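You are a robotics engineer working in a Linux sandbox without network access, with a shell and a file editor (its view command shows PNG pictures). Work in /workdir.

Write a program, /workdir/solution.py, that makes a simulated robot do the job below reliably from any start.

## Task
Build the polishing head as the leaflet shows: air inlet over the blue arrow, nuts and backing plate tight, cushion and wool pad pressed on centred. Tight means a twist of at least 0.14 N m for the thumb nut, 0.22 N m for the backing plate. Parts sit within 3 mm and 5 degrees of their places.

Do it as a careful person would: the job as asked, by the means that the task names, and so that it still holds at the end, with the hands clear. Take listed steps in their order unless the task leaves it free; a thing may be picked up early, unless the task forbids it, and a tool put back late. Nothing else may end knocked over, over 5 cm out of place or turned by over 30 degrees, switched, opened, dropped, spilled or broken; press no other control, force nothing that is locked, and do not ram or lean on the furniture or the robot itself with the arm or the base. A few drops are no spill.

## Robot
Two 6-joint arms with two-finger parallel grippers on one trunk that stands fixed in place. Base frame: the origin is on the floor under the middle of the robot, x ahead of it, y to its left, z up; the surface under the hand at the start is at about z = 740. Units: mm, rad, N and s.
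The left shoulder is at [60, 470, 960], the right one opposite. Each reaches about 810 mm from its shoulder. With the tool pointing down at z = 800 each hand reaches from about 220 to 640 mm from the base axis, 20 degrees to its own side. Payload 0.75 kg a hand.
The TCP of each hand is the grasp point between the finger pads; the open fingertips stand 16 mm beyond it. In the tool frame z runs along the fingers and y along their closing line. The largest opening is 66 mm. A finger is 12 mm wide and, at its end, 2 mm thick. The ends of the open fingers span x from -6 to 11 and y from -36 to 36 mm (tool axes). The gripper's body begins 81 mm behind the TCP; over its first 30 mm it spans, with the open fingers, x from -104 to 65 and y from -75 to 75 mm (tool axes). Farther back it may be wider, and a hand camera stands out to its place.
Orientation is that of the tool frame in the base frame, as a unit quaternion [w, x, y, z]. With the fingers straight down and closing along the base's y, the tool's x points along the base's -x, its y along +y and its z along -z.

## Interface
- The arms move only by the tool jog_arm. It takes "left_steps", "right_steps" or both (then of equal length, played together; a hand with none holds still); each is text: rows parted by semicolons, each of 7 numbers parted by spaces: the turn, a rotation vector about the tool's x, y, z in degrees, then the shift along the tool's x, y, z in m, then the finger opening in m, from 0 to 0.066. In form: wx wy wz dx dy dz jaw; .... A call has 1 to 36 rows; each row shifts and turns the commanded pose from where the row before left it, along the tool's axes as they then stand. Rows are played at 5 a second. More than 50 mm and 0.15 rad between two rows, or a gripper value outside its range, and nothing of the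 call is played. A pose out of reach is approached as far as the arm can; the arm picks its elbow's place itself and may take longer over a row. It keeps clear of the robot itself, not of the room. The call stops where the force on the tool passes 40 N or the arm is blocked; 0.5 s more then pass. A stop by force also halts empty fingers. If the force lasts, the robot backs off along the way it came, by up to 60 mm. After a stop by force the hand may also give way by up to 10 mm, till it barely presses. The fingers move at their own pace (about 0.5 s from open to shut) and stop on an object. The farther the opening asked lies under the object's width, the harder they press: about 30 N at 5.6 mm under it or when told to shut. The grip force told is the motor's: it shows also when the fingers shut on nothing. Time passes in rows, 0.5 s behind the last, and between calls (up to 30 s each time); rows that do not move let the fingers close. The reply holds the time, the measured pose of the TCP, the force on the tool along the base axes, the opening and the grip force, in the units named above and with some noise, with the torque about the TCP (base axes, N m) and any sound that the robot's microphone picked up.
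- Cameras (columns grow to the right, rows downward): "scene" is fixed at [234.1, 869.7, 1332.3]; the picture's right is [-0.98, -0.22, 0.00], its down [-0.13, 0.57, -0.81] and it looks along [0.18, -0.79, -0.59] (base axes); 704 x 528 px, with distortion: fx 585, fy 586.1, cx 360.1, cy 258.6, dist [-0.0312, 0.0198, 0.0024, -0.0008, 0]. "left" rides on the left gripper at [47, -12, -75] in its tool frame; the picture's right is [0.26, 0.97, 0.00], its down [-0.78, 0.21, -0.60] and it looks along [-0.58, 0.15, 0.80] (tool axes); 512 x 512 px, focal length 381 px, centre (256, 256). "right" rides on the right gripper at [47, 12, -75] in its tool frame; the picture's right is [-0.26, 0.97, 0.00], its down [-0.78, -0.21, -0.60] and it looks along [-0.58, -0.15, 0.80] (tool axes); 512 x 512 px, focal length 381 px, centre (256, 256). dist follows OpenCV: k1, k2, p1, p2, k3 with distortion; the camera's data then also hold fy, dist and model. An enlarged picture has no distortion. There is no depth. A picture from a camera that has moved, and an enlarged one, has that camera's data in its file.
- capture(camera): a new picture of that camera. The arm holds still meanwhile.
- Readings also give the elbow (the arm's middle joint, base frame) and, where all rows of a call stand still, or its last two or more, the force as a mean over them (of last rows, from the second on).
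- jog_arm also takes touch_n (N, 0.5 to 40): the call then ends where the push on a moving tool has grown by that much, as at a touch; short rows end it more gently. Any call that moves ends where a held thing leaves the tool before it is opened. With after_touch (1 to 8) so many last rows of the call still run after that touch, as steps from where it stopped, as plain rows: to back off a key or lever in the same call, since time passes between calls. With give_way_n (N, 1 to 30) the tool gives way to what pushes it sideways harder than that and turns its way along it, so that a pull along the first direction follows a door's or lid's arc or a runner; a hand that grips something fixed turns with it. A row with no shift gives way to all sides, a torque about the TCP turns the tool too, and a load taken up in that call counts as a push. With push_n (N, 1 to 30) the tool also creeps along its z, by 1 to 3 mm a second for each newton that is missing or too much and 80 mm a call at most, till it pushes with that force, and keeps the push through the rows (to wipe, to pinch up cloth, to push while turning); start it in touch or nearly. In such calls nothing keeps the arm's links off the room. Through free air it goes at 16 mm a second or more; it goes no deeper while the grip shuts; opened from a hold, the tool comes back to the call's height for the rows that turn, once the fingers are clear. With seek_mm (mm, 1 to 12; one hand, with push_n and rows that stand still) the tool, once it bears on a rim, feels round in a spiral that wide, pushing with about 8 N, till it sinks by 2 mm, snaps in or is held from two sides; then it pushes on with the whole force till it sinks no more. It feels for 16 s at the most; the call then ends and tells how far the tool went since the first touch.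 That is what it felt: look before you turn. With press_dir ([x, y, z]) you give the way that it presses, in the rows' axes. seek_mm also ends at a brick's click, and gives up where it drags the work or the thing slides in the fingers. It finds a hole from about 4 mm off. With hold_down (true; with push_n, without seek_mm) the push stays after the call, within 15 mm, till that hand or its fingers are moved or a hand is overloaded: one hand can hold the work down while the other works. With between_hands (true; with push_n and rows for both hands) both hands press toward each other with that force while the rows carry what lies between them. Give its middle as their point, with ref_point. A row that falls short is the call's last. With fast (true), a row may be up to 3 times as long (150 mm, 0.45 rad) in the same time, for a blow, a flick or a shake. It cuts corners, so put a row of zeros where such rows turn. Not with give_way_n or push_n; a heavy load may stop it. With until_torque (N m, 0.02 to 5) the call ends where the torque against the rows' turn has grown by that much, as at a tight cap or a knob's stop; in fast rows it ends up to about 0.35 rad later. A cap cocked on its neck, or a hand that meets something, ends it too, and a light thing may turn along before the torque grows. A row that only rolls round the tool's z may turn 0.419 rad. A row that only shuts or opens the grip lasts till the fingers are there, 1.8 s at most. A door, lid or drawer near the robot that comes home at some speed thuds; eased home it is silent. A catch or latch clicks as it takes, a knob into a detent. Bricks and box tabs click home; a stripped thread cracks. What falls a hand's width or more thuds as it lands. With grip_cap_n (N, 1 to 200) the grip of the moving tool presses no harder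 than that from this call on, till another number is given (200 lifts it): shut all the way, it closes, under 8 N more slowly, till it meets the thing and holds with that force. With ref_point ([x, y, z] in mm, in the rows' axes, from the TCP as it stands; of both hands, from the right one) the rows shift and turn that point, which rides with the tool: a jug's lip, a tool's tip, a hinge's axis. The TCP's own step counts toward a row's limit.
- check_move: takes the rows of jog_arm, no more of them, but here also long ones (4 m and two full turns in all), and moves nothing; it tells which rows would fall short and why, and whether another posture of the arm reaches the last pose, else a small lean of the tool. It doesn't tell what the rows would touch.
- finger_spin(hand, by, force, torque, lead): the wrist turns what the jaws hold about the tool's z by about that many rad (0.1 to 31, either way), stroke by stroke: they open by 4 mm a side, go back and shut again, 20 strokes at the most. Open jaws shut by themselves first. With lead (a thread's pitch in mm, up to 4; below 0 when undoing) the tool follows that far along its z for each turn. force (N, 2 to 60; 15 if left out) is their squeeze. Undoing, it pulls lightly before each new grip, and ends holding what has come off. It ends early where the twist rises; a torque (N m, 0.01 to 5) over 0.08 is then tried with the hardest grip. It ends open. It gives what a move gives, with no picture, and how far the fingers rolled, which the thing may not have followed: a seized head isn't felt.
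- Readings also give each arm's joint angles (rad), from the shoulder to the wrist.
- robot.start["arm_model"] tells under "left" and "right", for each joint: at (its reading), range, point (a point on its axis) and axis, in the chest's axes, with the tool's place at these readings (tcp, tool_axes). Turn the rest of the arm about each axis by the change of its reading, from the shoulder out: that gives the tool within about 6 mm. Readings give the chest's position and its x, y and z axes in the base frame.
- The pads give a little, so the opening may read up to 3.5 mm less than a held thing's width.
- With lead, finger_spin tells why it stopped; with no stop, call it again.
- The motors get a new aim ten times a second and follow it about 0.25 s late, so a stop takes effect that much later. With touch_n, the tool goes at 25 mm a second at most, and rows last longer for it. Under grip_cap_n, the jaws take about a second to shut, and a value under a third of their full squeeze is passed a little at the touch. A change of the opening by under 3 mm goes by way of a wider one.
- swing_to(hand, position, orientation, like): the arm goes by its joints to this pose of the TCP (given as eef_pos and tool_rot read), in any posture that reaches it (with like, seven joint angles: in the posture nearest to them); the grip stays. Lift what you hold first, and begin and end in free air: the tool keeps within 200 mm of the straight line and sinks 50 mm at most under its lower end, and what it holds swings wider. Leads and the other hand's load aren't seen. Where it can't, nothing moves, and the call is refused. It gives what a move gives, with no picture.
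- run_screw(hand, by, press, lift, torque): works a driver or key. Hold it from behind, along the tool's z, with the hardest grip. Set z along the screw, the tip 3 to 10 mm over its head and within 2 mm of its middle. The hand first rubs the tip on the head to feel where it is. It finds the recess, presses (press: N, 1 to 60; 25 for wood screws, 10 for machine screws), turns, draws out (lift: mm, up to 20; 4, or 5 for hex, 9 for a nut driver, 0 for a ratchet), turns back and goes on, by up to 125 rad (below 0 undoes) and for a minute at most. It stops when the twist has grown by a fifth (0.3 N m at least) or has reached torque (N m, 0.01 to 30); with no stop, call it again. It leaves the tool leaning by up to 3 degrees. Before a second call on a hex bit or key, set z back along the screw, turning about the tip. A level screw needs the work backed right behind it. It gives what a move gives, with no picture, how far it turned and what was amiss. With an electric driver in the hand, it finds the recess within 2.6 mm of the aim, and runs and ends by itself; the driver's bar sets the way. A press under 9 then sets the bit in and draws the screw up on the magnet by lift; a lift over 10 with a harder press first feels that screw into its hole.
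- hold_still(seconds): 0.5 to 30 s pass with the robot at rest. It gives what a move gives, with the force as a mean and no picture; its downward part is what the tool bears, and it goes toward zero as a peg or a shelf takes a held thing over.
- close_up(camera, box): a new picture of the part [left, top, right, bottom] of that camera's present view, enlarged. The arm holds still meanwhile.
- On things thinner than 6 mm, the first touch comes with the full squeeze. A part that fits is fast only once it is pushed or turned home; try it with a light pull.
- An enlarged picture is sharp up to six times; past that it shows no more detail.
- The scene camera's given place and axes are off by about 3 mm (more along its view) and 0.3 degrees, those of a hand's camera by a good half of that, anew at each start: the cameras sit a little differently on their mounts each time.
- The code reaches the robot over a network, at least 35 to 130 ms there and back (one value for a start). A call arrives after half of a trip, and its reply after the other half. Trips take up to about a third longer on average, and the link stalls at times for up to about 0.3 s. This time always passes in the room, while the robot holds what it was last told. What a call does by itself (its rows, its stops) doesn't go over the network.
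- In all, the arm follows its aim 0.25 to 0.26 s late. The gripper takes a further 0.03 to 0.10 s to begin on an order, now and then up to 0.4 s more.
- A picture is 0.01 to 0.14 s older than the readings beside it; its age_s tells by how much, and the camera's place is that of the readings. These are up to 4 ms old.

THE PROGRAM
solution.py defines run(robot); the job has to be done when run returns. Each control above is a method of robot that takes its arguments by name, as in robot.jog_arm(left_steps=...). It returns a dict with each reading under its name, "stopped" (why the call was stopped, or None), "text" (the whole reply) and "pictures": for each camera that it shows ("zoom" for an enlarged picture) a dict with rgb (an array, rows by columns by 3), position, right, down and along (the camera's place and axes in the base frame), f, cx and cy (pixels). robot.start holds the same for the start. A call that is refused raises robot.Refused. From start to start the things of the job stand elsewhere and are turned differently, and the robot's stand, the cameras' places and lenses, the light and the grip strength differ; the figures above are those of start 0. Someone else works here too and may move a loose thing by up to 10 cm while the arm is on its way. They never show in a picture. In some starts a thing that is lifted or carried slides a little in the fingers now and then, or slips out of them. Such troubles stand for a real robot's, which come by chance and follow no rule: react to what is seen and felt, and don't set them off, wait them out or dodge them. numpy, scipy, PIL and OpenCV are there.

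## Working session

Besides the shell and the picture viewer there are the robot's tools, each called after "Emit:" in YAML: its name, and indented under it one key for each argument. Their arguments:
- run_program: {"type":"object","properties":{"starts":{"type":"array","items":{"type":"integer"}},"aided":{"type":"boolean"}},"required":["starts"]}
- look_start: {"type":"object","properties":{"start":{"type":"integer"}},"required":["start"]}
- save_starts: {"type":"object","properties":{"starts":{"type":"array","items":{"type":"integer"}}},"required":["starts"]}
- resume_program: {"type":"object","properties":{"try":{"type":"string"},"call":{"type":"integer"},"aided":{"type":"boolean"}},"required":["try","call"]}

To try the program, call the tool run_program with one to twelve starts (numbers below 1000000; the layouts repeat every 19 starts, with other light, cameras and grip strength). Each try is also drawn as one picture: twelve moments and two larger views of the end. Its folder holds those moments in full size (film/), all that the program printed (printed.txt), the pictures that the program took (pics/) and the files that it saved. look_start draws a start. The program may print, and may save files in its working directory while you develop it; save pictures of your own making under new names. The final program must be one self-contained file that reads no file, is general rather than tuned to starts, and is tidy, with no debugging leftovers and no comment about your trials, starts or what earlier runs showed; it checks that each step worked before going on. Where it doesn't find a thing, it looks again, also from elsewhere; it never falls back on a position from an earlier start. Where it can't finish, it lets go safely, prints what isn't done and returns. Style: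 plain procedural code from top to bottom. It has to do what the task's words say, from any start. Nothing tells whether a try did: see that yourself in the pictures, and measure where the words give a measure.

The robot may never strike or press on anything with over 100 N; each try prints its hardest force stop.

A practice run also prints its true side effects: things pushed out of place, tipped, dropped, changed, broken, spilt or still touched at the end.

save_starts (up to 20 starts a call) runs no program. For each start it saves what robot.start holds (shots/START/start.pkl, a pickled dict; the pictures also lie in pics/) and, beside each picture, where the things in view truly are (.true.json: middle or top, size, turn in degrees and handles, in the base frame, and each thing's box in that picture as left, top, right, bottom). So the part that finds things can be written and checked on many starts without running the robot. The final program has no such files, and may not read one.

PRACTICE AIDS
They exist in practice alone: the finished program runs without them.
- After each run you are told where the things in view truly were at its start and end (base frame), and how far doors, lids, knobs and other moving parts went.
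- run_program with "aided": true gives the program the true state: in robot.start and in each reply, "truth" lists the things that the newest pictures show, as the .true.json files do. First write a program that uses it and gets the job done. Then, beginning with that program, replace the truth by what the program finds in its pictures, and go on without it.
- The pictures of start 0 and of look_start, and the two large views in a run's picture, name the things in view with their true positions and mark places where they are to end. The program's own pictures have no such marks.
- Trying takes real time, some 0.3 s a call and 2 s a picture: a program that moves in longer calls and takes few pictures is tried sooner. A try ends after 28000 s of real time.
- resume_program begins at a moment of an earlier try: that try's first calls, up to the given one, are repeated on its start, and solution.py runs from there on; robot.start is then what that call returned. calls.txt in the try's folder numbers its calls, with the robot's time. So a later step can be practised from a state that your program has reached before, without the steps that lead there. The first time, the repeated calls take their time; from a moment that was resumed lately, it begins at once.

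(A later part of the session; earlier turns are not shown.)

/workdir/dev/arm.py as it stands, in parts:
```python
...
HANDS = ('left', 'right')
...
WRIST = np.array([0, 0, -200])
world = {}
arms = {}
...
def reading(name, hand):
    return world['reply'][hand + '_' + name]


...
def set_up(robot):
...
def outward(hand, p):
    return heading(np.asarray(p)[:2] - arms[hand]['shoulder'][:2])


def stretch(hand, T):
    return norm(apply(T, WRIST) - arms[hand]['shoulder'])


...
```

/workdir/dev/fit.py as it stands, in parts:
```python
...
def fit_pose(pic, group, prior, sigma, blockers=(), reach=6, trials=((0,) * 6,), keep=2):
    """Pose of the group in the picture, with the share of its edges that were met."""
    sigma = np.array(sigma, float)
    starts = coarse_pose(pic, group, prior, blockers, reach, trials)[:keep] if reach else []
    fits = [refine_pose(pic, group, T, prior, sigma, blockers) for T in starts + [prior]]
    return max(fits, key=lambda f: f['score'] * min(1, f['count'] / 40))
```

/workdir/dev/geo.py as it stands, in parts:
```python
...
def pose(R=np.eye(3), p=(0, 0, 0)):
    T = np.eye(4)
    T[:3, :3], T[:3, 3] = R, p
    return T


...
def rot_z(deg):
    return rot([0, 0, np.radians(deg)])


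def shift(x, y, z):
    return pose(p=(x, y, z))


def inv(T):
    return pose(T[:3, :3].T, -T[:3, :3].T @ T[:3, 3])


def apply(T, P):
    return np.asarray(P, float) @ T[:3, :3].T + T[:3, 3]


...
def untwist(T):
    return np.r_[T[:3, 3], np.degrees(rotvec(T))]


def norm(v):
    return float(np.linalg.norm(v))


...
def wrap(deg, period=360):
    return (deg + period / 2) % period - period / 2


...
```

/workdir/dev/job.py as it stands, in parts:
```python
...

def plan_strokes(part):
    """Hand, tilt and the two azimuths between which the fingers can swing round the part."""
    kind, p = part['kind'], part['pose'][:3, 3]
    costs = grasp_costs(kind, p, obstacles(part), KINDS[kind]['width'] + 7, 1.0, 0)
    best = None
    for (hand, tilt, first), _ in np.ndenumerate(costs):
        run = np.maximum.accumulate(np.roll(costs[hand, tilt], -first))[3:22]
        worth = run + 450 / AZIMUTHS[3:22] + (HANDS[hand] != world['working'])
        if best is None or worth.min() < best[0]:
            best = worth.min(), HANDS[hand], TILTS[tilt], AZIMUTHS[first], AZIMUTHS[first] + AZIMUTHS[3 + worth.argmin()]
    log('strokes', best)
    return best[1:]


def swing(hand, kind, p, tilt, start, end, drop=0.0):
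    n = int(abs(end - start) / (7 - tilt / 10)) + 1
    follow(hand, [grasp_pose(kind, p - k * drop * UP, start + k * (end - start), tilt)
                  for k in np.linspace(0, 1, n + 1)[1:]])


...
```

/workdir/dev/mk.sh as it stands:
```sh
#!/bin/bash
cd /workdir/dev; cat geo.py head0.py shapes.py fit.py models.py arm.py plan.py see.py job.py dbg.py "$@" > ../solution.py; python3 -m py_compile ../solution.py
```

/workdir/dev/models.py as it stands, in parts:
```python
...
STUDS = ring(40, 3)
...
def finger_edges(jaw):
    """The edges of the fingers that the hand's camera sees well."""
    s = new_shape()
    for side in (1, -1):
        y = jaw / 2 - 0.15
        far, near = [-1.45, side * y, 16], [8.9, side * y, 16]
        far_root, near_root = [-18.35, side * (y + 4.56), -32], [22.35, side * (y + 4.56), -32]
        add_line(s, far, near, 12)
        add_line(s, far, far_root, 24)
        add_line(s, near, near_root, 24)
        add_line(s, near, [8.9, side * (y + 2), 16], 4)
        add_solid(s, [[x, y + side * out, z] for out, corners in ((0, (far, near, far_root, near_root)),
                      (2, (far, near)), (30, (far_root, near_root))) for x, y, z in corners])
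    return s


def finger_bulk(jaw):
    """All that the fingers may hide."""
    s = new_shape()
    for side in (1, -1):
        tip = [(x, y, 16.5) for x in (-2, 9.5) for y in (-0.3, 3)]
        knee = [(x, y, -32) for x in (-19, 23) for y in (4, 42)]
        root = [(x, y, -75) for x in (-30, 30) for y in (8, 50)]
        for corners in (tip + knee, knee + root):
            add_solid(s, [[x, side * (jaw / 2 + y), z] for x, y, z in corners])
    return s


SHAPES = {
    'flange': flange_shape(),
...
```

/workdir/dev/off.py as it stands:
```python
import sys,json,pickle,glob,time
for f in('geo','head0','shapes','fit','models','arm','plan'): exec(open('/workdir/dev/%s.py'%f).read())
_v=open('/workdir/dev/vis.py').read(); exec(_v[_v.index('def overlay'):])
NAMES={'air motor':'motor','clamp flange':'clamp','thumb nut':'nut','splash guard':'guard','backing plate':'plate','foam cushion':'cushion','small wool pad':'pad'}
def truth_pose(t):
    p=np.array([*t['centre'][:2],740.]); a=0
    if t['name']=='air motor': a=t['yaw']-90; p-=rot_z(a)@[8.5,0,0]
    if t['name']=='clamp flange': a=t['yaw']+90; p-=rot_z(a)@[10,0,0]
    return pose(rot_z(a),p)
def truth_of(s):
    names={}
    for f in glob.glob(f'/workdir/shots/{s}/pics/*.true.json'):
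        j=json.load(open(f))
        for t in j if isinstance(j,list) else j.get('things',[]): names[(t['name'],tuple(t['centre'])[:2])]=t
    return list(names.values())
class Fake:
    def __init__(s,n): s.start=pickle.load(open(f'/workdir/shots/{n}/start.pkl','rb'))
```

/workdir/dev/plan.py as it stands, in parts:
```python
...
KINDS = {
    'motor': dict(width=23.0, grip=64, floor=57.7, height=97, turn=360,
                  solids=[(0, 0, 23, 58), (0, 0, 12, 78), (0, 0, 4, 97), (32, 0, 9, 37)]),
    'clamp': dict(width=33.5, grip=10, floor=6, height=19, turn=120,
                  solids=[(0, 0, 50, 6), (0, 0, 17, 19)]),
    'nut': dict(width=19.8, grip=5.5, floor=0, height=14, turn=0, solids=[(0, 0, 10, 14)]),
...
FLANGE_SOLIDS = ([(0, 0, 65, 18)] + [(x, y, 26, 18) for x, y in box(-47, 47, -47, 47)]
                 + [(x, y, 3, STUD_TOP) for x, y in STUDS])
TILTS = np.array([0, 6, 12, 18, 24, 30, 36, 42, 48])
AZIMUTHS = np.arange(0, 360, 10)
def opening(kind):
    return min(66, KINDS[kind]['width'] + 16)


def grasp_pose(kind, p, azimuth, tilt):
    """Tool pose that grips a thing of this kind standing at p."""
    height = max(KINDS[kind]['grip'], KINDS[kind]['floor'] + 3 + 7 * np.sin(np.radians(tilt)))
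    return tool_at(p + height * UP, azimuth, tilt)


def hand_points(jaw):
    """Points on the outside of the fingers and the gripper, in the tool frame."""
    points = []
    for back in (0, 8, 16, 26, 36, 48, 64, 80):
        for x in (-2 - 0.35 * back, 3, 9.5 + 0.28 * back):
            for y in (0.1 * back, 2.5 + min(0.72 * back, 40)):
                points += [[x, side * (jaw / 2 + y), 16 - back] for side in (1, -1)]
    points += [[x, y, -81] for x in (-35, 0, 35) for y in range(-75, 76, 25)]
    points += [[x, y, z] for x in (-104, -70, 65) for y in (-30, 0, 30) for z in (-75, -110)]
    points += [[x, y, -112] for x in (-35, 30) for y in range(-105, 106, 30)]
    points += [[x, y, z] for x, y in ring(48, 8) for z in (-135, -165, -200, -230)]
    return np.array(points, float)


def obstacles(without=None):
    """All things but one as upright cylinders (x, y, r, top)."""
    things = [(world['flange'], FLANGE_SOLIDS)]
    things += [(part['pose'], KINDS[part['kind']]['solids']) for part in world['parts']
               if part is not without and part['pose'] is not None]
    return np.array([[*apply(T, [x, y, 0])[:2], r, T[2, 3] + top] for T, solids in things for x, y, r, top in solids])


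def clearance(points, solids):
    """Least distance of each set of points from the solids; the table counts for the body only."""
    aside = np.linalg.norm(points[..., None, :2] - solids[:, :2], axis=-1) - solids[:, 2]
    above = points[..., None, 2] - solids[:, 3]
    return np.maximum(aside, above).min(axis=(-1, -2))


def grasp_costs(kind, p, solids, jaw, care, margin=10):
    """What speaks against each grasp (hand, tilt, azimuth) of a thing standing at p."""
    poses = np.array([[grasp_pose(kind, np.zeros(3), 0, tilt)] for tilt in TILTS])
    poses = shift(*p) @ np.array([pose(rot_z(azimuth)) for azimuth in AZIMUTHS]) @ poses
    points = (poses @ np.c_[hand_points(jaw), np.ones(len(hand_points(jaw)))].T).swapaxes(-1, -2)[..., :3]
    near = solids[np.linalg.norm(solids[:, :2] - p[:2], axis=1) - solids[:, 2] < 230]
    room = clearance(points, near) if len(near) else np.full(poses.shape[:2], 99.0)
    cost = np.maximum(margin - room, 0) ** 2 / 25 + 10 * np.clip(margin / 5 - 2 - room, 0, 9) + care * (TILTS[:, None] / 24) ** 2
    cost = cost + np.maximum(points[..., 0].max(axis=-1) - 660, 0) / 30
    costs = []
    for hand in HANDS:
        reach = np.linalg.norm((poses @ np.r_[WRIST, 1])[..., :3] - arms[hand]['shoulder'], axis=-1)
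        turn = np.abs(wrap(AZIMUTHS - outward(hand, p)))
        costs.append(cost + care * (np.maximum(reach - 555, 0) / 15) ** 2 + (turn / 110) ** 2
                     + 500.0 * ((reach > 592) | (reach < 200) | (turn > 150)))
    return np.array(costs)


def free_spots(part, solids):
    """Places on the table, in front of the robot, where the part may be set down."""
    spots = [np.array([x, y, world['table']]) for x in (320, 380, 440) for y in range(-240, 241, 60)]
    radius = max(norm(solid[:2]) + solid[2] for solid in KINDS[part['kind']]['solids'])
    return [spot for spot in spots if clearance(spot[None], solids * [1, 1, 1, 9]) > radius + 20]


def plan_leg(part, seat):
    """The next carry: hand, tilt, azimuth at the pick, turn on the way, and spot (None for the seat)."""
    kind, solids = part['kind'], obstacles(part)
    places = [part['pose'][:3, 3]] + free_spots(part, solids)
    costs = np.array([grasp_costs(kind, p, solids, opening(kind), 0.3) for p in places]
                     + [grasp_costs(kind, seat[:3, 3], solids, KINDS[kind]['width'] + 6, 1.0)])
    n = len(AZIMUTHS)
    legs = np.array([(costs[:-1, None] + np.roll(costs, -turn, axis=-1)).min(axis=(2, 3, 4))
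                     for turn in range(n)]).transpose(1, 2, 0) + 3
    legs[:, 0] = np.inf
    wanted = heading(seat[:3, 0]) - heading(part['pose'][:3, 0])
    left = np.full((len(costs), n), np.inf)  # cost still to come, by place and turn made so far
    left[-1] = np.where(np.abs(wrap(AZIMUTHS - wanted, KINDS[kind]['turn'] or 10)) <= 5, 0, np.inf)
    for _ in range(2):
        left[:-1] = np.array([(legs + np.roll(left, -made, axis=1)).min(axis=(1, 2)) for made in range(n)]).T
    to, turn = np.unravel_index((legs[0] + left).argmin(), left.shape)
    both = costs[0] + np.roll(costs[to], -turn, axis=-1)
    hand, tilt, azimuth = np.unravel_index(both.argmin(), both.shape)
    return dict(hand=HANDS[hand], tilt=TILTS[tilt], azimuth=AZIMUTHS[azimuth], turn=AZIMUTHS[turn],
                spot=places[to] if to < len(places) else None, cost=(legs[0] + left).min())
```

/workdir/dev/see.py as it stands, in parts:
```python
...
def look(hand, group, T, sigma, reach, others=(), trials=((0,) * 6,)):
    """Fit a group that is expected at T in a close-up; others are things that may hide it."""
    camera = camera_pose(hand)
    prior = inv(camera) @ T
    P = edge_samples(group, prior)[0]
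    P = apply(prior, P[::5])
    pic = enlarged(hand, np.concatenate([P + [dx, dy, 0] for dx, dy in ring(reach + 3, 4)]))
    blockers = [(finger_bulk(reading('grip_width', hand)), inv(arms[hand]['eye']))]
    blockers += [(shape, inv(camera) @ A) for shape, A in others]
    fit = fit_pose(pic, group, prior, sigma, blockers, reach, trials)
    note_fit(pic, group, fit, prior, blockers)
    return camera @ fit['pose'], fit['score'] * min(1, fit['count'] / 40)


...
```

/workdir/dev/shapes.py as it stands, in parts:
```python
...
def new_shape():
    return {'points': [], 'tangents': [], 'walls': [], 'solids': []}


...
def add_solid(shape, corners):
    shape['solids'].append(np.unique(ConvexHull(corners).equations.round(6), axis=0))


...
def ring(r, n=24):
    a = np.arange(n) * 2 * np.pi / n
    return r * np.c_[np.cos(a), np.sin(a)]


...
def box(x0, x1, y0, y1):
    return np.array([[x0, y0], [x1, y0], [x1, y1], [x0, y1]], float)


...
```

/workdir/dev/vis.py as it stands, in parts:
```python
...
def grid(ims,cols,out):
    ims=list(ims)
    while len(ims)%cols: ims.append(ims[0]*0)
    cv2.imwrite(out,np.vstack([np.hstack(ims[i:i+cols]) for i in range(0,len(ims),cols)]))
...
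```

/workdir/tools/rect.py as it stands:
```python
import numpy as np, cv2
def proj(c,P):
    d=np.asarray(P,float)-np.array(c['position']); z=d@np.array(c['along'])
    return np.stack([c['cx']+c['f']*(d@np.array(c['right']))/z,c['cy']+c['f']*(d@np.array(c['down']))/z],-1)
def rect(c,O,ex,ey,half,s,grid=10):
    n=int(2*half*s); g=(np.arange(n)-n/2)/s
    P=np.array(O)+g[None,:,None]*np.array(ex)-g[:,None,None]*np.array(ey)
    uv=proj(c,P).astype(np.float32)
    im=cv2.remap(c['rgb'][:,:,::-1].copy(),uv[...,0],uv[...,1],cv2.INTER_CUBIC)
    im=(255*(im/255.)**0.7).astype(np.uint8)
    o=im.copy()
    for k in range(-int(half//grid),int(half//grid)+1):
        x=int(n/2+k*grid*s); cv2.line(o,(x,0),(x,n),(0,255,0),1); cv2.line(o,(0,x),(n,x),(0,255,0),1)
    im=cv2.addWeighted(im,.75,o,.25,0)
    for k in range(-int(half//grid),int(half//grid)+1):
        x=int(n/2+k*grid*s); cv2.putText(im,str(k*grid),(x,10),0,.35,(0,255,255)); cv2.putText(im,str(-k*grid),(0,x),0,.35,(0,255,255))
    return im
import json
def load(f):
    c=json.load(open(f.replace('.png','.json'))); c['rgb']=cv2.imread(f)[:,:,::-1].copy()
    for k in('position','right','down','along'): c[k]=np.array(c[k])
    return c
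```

View /tmp/fing2.png

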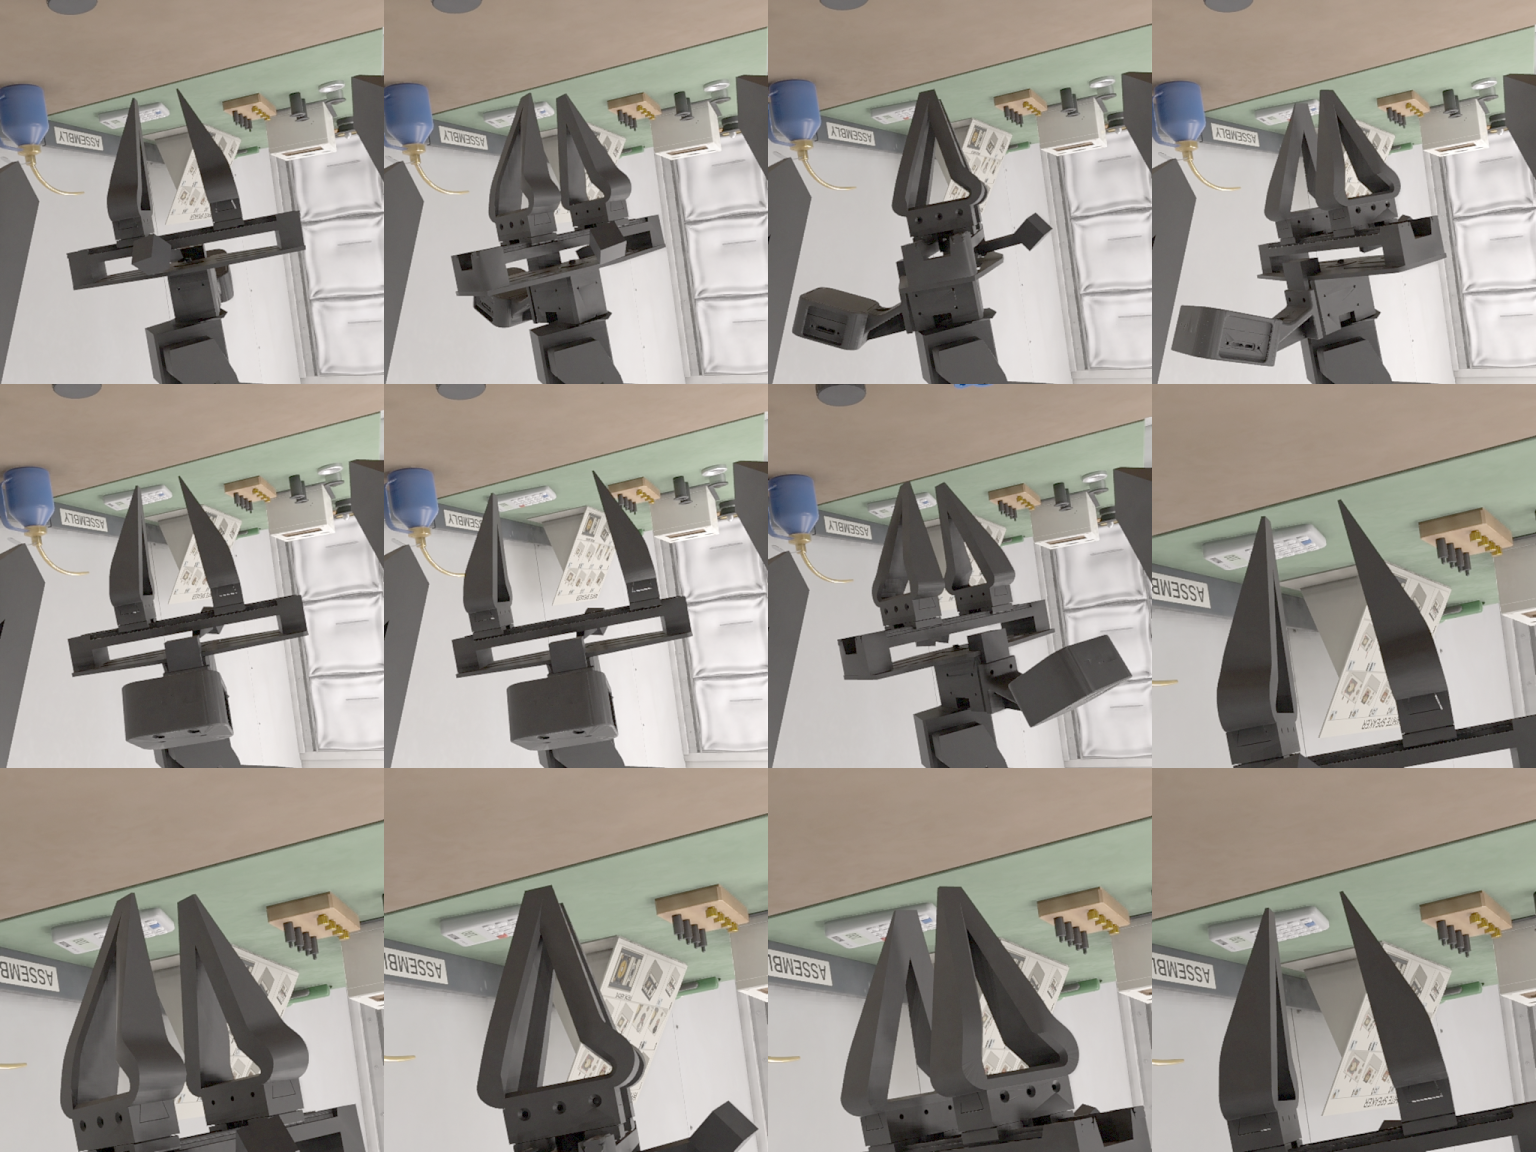

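```bash
cd /workdir/dev; cat > /tmp/a.py <<'E'
exec(open('/workdir/dev/off.py').read())
sys.path.insert(0,'/workdir/tools')
from rect import rect
D=pickle.load(open('/workdir/runs/015_start4/data.pkl','rb'))
ims=[]; big=[]
def plane(pic,T,O,ex,ey,half,s):
    c=dict(pic); B=inv(T); c.update(position=B[:3,3],right=B[:3,0],down=B[:3,1],along=B[:3,2],cx=pic['cx']-.5,cy=pic['cy']-.5)
    return rect(c,O,ex,ey,half,s)
for i,O,ex in((0,[8,0,-24],[0,1,0]),(8,[0,0,-24],[0,1,0]),(4,[0,-18,-24],[1,0,0])):
    pic,A,jaw=D[i+1]; G=[(finger_edges(jaw),np.eye(4))]
    f=fit_pose(pic,G,A,[15,15,15,3,3,3],reach=30,trials=[(0,0,0,a,b,0) for a in(-3,0,3) for b in(-3,0,3)],keep=4)
    print(i,jaw,'%.2f'%f['score'],untwist(inv(A)@f['pose']),inv(f['pose'])[:3,3])
    ims.append(plane(pic,f['pose'],O,ex,[0,0,1],50,6)); big.append(plane(D[i][0],f['pose'],[0,0,-84],ex,[0,0,1],120,2.5))
grid(ims+big,3,'/tmp/fing3.png')
E
python3 /tmp/a.py
```

```text
0 26.8 0.89 [16.18 -5.34  4.37 -0.41 -0.57  2.89] [316.06  31.15 -77.63]
8 26.8 0.77 [-19.57   4.4    3.65  -0.18   2.18  -0.2 ] [-300.86  -49.34  -82.36]
4 26.8 0.58 [-8.87 -1.68  7.99 -0.56  3.7   2.42] [  45.68 -328.59  -75.49]
```

View /tmp/fing3.png

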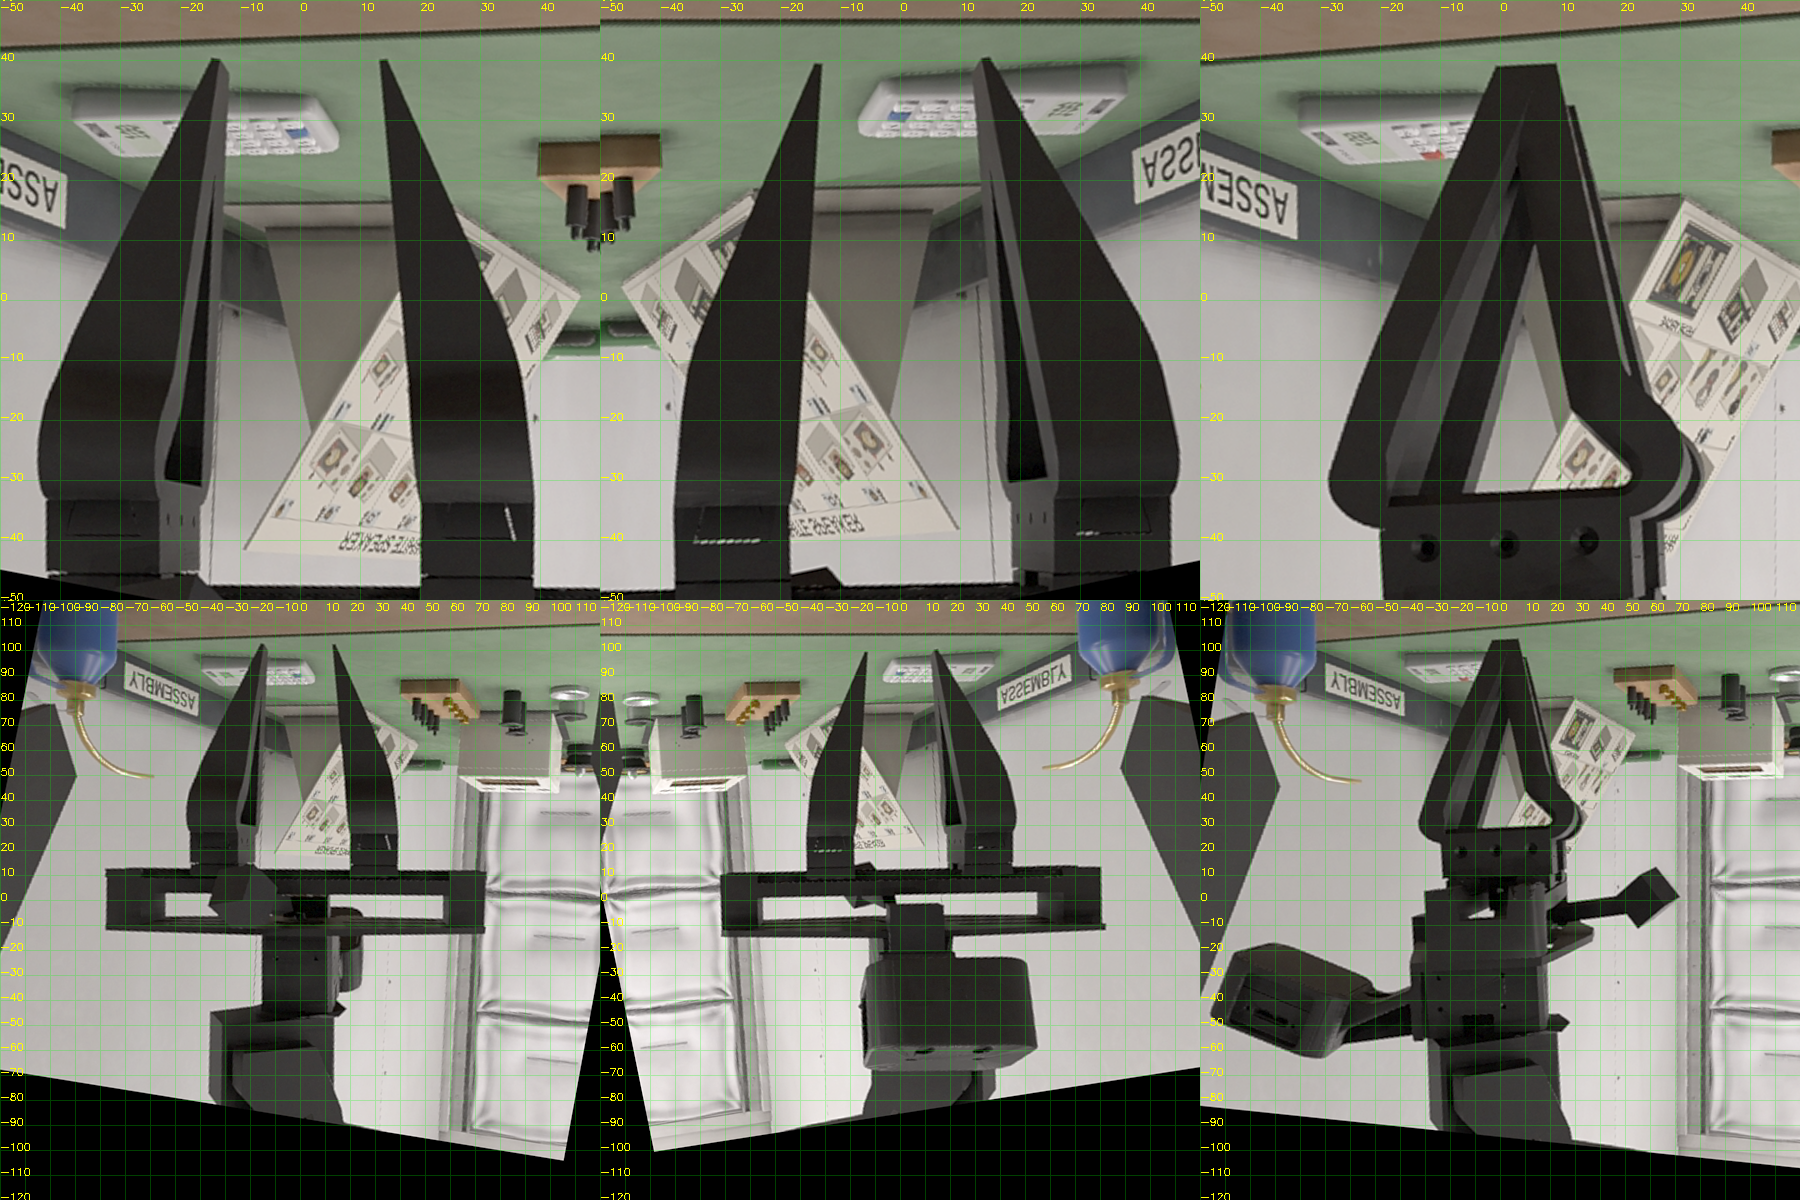

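```bash
cd /workdir/dev
python3 - <<'E'
s=open('models.py').read()
a=s.index('def finger_bulk'); b=s.index('SHAPES = {')
s=s[:a]+'''def hand_corners(jaw):
    """The corners of the convex pieces of a hand: two fingers, rail, two cameras and wrist."""
    sections = ((16, -1.5, 9, -0.2, 1.5), (-34, -20, 26.5, 4.3, 24.5), (-52, -28, 32, 6, 28), (-72, -22, 22, 6, 28))
    fingers = [[[x, side * (jaw / 2 + y), z] for z, *sides in sections for x, y in box(*sides)] for side in (1, -1)]
    blocks = ((-97, -72, -30, 18, -77, 77), (-96, -70, 20, 68, -25, 25),
              (-148, -100, -106, -38, -45, 45), (-235, -97, -40, 35, -35, 35))
    return fingers + [[[x, y, z] for z in (z0, z1) for x, y in box(*sides)] for z0, z1, *sides in blocks]


def bulk(pieces):
    s = new_shape()
    for corners in pieces:
        add_solid(s, corners)
    return s


'''+s[b:]
s=s.replace("(2, (far, near)), (30, (far_root, near_root)))","(1.5, (far, near)), (23, (far_root, near_root)))").replace("side * (y + 2), 16], 4)","side * (y + 1.5), 16], 4)")
open('models.py','w').write(s)
s=open('see.py').read()
s=s.replace("finger_bulk(reading('grip_width', hand))","bulk(hand_corners(reading('grip_width', hand))[:2])")
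open('see.py','w').write(s)
s=open('plan.py').read()
a=s.index('def hand_points'); b=s.index('def free_spots')
s=s[:a]+'''def obstacles(without=None):
    """All things but one as upright cylinders (x, y, r, top)."""
    things = [(world['flange'], FLANGE_SOLIDS)]
    things += [(part['pose'], KINDS[part['kind']]['solids']) for part in world['parts']
               if part is not without and part['pose'] is not None]
    return np.array([[*apply(T, [x, y, 0])[:2], r, T[2, 3] + top] for T, solids in things for x, y, r, top in solids])


def distance_to(points, solids):
    """Least distance of each set of points from the cylinders."""
    aside = np.hypot(points[..., :1] - solids[:, 0], points[..., 1:2] - solids[:, 1]) - solids[:, 2]
    return np.maximum(aside, points[..., 2:] - solids[:, 3]).min(axis=(-1, -2), initial=99)


def clearance(poses, jaw, solids):
    """How far the hand stays from the cylinders at each of these tool poses."""
    pieces = hand_corners(jaw)
    R, p = poses[..., :3, :3], poses[..., None, :3, 3]
    points = [np.linspace(*np.reshape(corners, (-1, 4, 3))[:2], 5).reshape(-1, 3) for corners in pieces[:2]]
    points += [np.linspace(c[4:], np.roll(c[4:], 1, axis=0), 2, endpoint=False).reshape(-1, 3) for c in pieces]
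    room = distance_to(np.concatenate(points) @ R.swapaxes(-1, -2) + p, solids)
    rims = [[x + dx, y + dy, top] for x, y, r, top in solids if r < 24 and top > p[..., 2].min() - 15
            for dx, dy in ring(r, 6 if r < 5 else 14)]
    if rims:
        rims = (np.array(rims) - p) @ R
        for planes in bulk(pieces)['solids']:
            room = np.minimum(room, (rims @ planes[:, :3].T + planes[:, 3]).max(axis=-1).min(axis=-1))
    return room


def grasp_costs(kind, p, solids, jaw, care, margin, azimuths=AZIMUTHS):
    """What speaks against each grasp (hand, tilt, azimuth) of a thing standing at p."""
    poses = np.array([[grasp_pose(kind, np.zeros(3), 0, tilt)] for tilt in TILTS])
    poses = shift(*p) @ np.array([pose(rot_z(azimuth)) for azimuth in azimuths]) @ poses
    room = clearance(poses, jaw, solids[np.linalg.norm(solids[:, :2] - p[:2], axis=1) - solids[:, 2] < 220])
    cost = 3 * np.maximum(1 - room / margin, 0) ** 2 + 10 * np.clip(1.5 - room, 0, 9)
    cost = cost + care * (TILTS[:, None] / 24) ** 2
    costs = []
    for hand in HANDS:
        reach = np.linalg.norm((poses @ np.r_[WRIST, 1])[..., :3] - arms[hand]['shoulder'], axis=-1)
        turn = np.abs(wrap(azimuths - outward(hand, p)))
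        costs.append(cost + care * (np.maximum(reach - 555, 0) / 15) ** 2 + (turn / 110) ** 2
                     + 500.0 * ((reach > 592) | (reach < 200) | (turn > 150)))
    return np.array(costs)


def plan_strokes(part):
    """Hand, tilt and the two azimuths between which the fingers can swing round a screwed part."""
    kind, azimuths = part['kind'], np.arange(0, 360, 4)
    costs = grasp_costs(kind, part['seat'][:3, 3], obstacles(part), KINDS[kind]['width'] + 7, 0.6, 4, azimuths)
    worst = np.maximum.accumulate([np.roll(costs, -k, axis=-1) for k in range(51)])[3:]
    total = worst + 400 / azimuths[3:51, None, None, None]
    total[:, HANDS.index(world['working'])] -= 1
    span, hand, tilt, first = np.unravel_index(total.argmin(), total.shape)
    return HANDS[hand], TILTS[tilt], azimuths[first], azimuths[first] + azimuths[3 + span]


'''+s[b:]
s=s.replace("if clearance(spot[None], solids * [1, 1, 1, 9])","if distance_to(spot[None], solids * [1, 1, 1, 9])")
s=s.replace("opening(kind), 0.3) for p","opening(kind), 0.3, 10) for p").replace("KINDS[kind]['width'] + 6, 1.0)","KINDS[kind]['width'] + 7, 1.0, 6)")
s=s.replace("TILTS = np.array([0, 6, 12, 18, 24, 30, 36, 42, 48])","TILTS = np.array([0, 4, 8, 12, 16, 20, 24, 30, 36, 42, 48])")
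s=s.replace("solids=[(0, 0, 50, 6), (0, 0, 17, 19)]","solids=[(0, 0, 31, 6), (0, 0, 17, 19)] + [(*hole * 0.8, 19, 6) for hole in STUDS]")
s=s.replace("(0, 0, 4, 97)","(0, 0, 4, 96.5)")
open('plan.py','w').write(s)
s=open('job.py').read()
a=s.index('def plan_strokes'); b=s.index('def swing')
open('job.py','w').write(s[:a]+s[b:])
E
cat > /tmp/a.py <<'E'
exec(open('/workdir/dev/off.py').read())
set_up(Fake(0))
for y in(170,120,70,20,-80):
    W=world['flange']=shift(490,y,740); world['working']='left'
    world['parts']=[dict(kind='motor',pose=W@pose(rot_z(180),[0,0,11])),dict(kind='clamp',pose=W@shift(0,0,68.7))]+[dict(kind='nut',pose=W@shift(*s,80.7),seat=W@shift(*s,74.7)) for s in STUDS]
    for p in world['parts'][2:]+[None]:
        if p is None:
            p=dict(kind='plate',pose=W@shift(0,0,91),seat=W@shift(0,0,91)); world['parts'].append(p)
        t0=time.time(); h,t,lo,hi=plan_strokes(p); P=np.array([grasp_pose(p['kind'],p['seat'][:3,3],a,t) for a in range(lo,hi+1,2)])
        print(y,p['kind'],h,t,wrap(lo),hi-lo,'room %.1f reach %.0f'%(clearance(P,KINDS[p['kind']]['width']+7,obstacles(p)).min(),max(stretch(h,T) for T in P)),'%.2fs'%(time.time()-t0))
W=world['flange']=shift(490,170,740)
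world['parts']=[dict(kind='motor',pose=W@pose(rot_z(180),[0,0,11]))]
print(clearance(np.array([grasp_pose('nut',apply(W,[40,0,79.4]),a,24) for a in range(250,411,10)]),27,obstacles()))
E
python3 /tmp/a.py
```

```text
170 nut left 4 -128.0 180 room 1.8 reach 564 0.13s
170 nut left 0 -128.0 192 room 2.3 reach 498 0.10s
170 nut left 0 -140.0 200 room 2.3 reach 538 0.09s
170 plate left 0 -136.0 200 room 17.8 reach 539 0.07s
120 nut left 4 -104.0 136 room 1.8 reach 587 0.09s
120 nut left 0 -128.0 192 room 2.3 reach 527 0.09s
120 nut left 0 -144.0 200 room 2.3 reach 571 0.09s
120 plate left 0 -140.0 200 room 17.8 reach 569 0.05s
70 nut left 16 -36.0 48 room 2.7 reach 589 0.08s
70 nut left 0 -152.0 200 room 2.5 reach 558 0.09s
70 nut right 42 4.0 92 room 4.1 reach 564 0.08s
70 plate left 24 -104.0 124 room 16.0 reach 562 0.05s
20 nut left 36 -16.0 28 room 1.7 reach 591 0.09s
20 nut left 20 -112.0 132 room 3.7 reach 563 0.10s
20 nut right 30 -8.0 112 room 3.8 reach 563 0.09s
20 plate left 36 -100.0 108 room 16.3 reach 564 0.05s
-80 nut right 16 -16.0 52 room 2.7 reach 585 0.08s
-80 nut left 42 -96.0 88 room 4.1 reach 567 0.08s
-80 nut right 4 -40.0 168 room 3.0 reach 547 0.09s
-80 plate right 20 -20.0 124 room 16.0 reach 560 0.05s
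[10.47  9.47  9.84  7.91  4.84  2.46 -1.   -0.69  2.43  4.47  7.09 10.75  7.09  4.47  2.43 -0.69 -1.  ]
```

```bash
cd /workdir; ls dev; wc -l dev/*.py
```

```text
arm.py
arm_old.py
dbg.py
e1.py
e10.py
e11.py
e2.py
e3.py
e4.py
e5.py
e6.py
e7.py
e8.py
e9.py
e_common.py
fit.py
geo.py
head0.py
job.py
kin0.py
lib0.py
mk.sh
models.py
models0.py
models1.py
off.py
plan.py
see.py
shapes.py
vis.py
  263 dev/arm.py
  247 dev/arm_old.py
   46 dev/dbg.py
   19 dev/e1.py
   27 dev/e10.py
   11 dev/e11.py
   28 dev/e2.py
   49 dev/e3.py
   12 dev/e4.py
   12 dev/e5.py
   28 dev/e6.py
   11 dev/e7.py
   21 dev/e8.py
   20 dev/e9.py
   20 dev/e_common.py
  158 dev/fit.py
   61 dev/geo.py
    4 dev/head0.py
  115 dev/job.py
   13 dev/kin0.py
   42 dev/lib0.py
  122 dev/models.py
   27 dev/models0.py
   57 dev/models1.py
   17 dev/off.py
  116 dev/plan.py
   92 dev/see.py
   58 dev/shapes.py
   60 dev/vis.py
 1756 total
```

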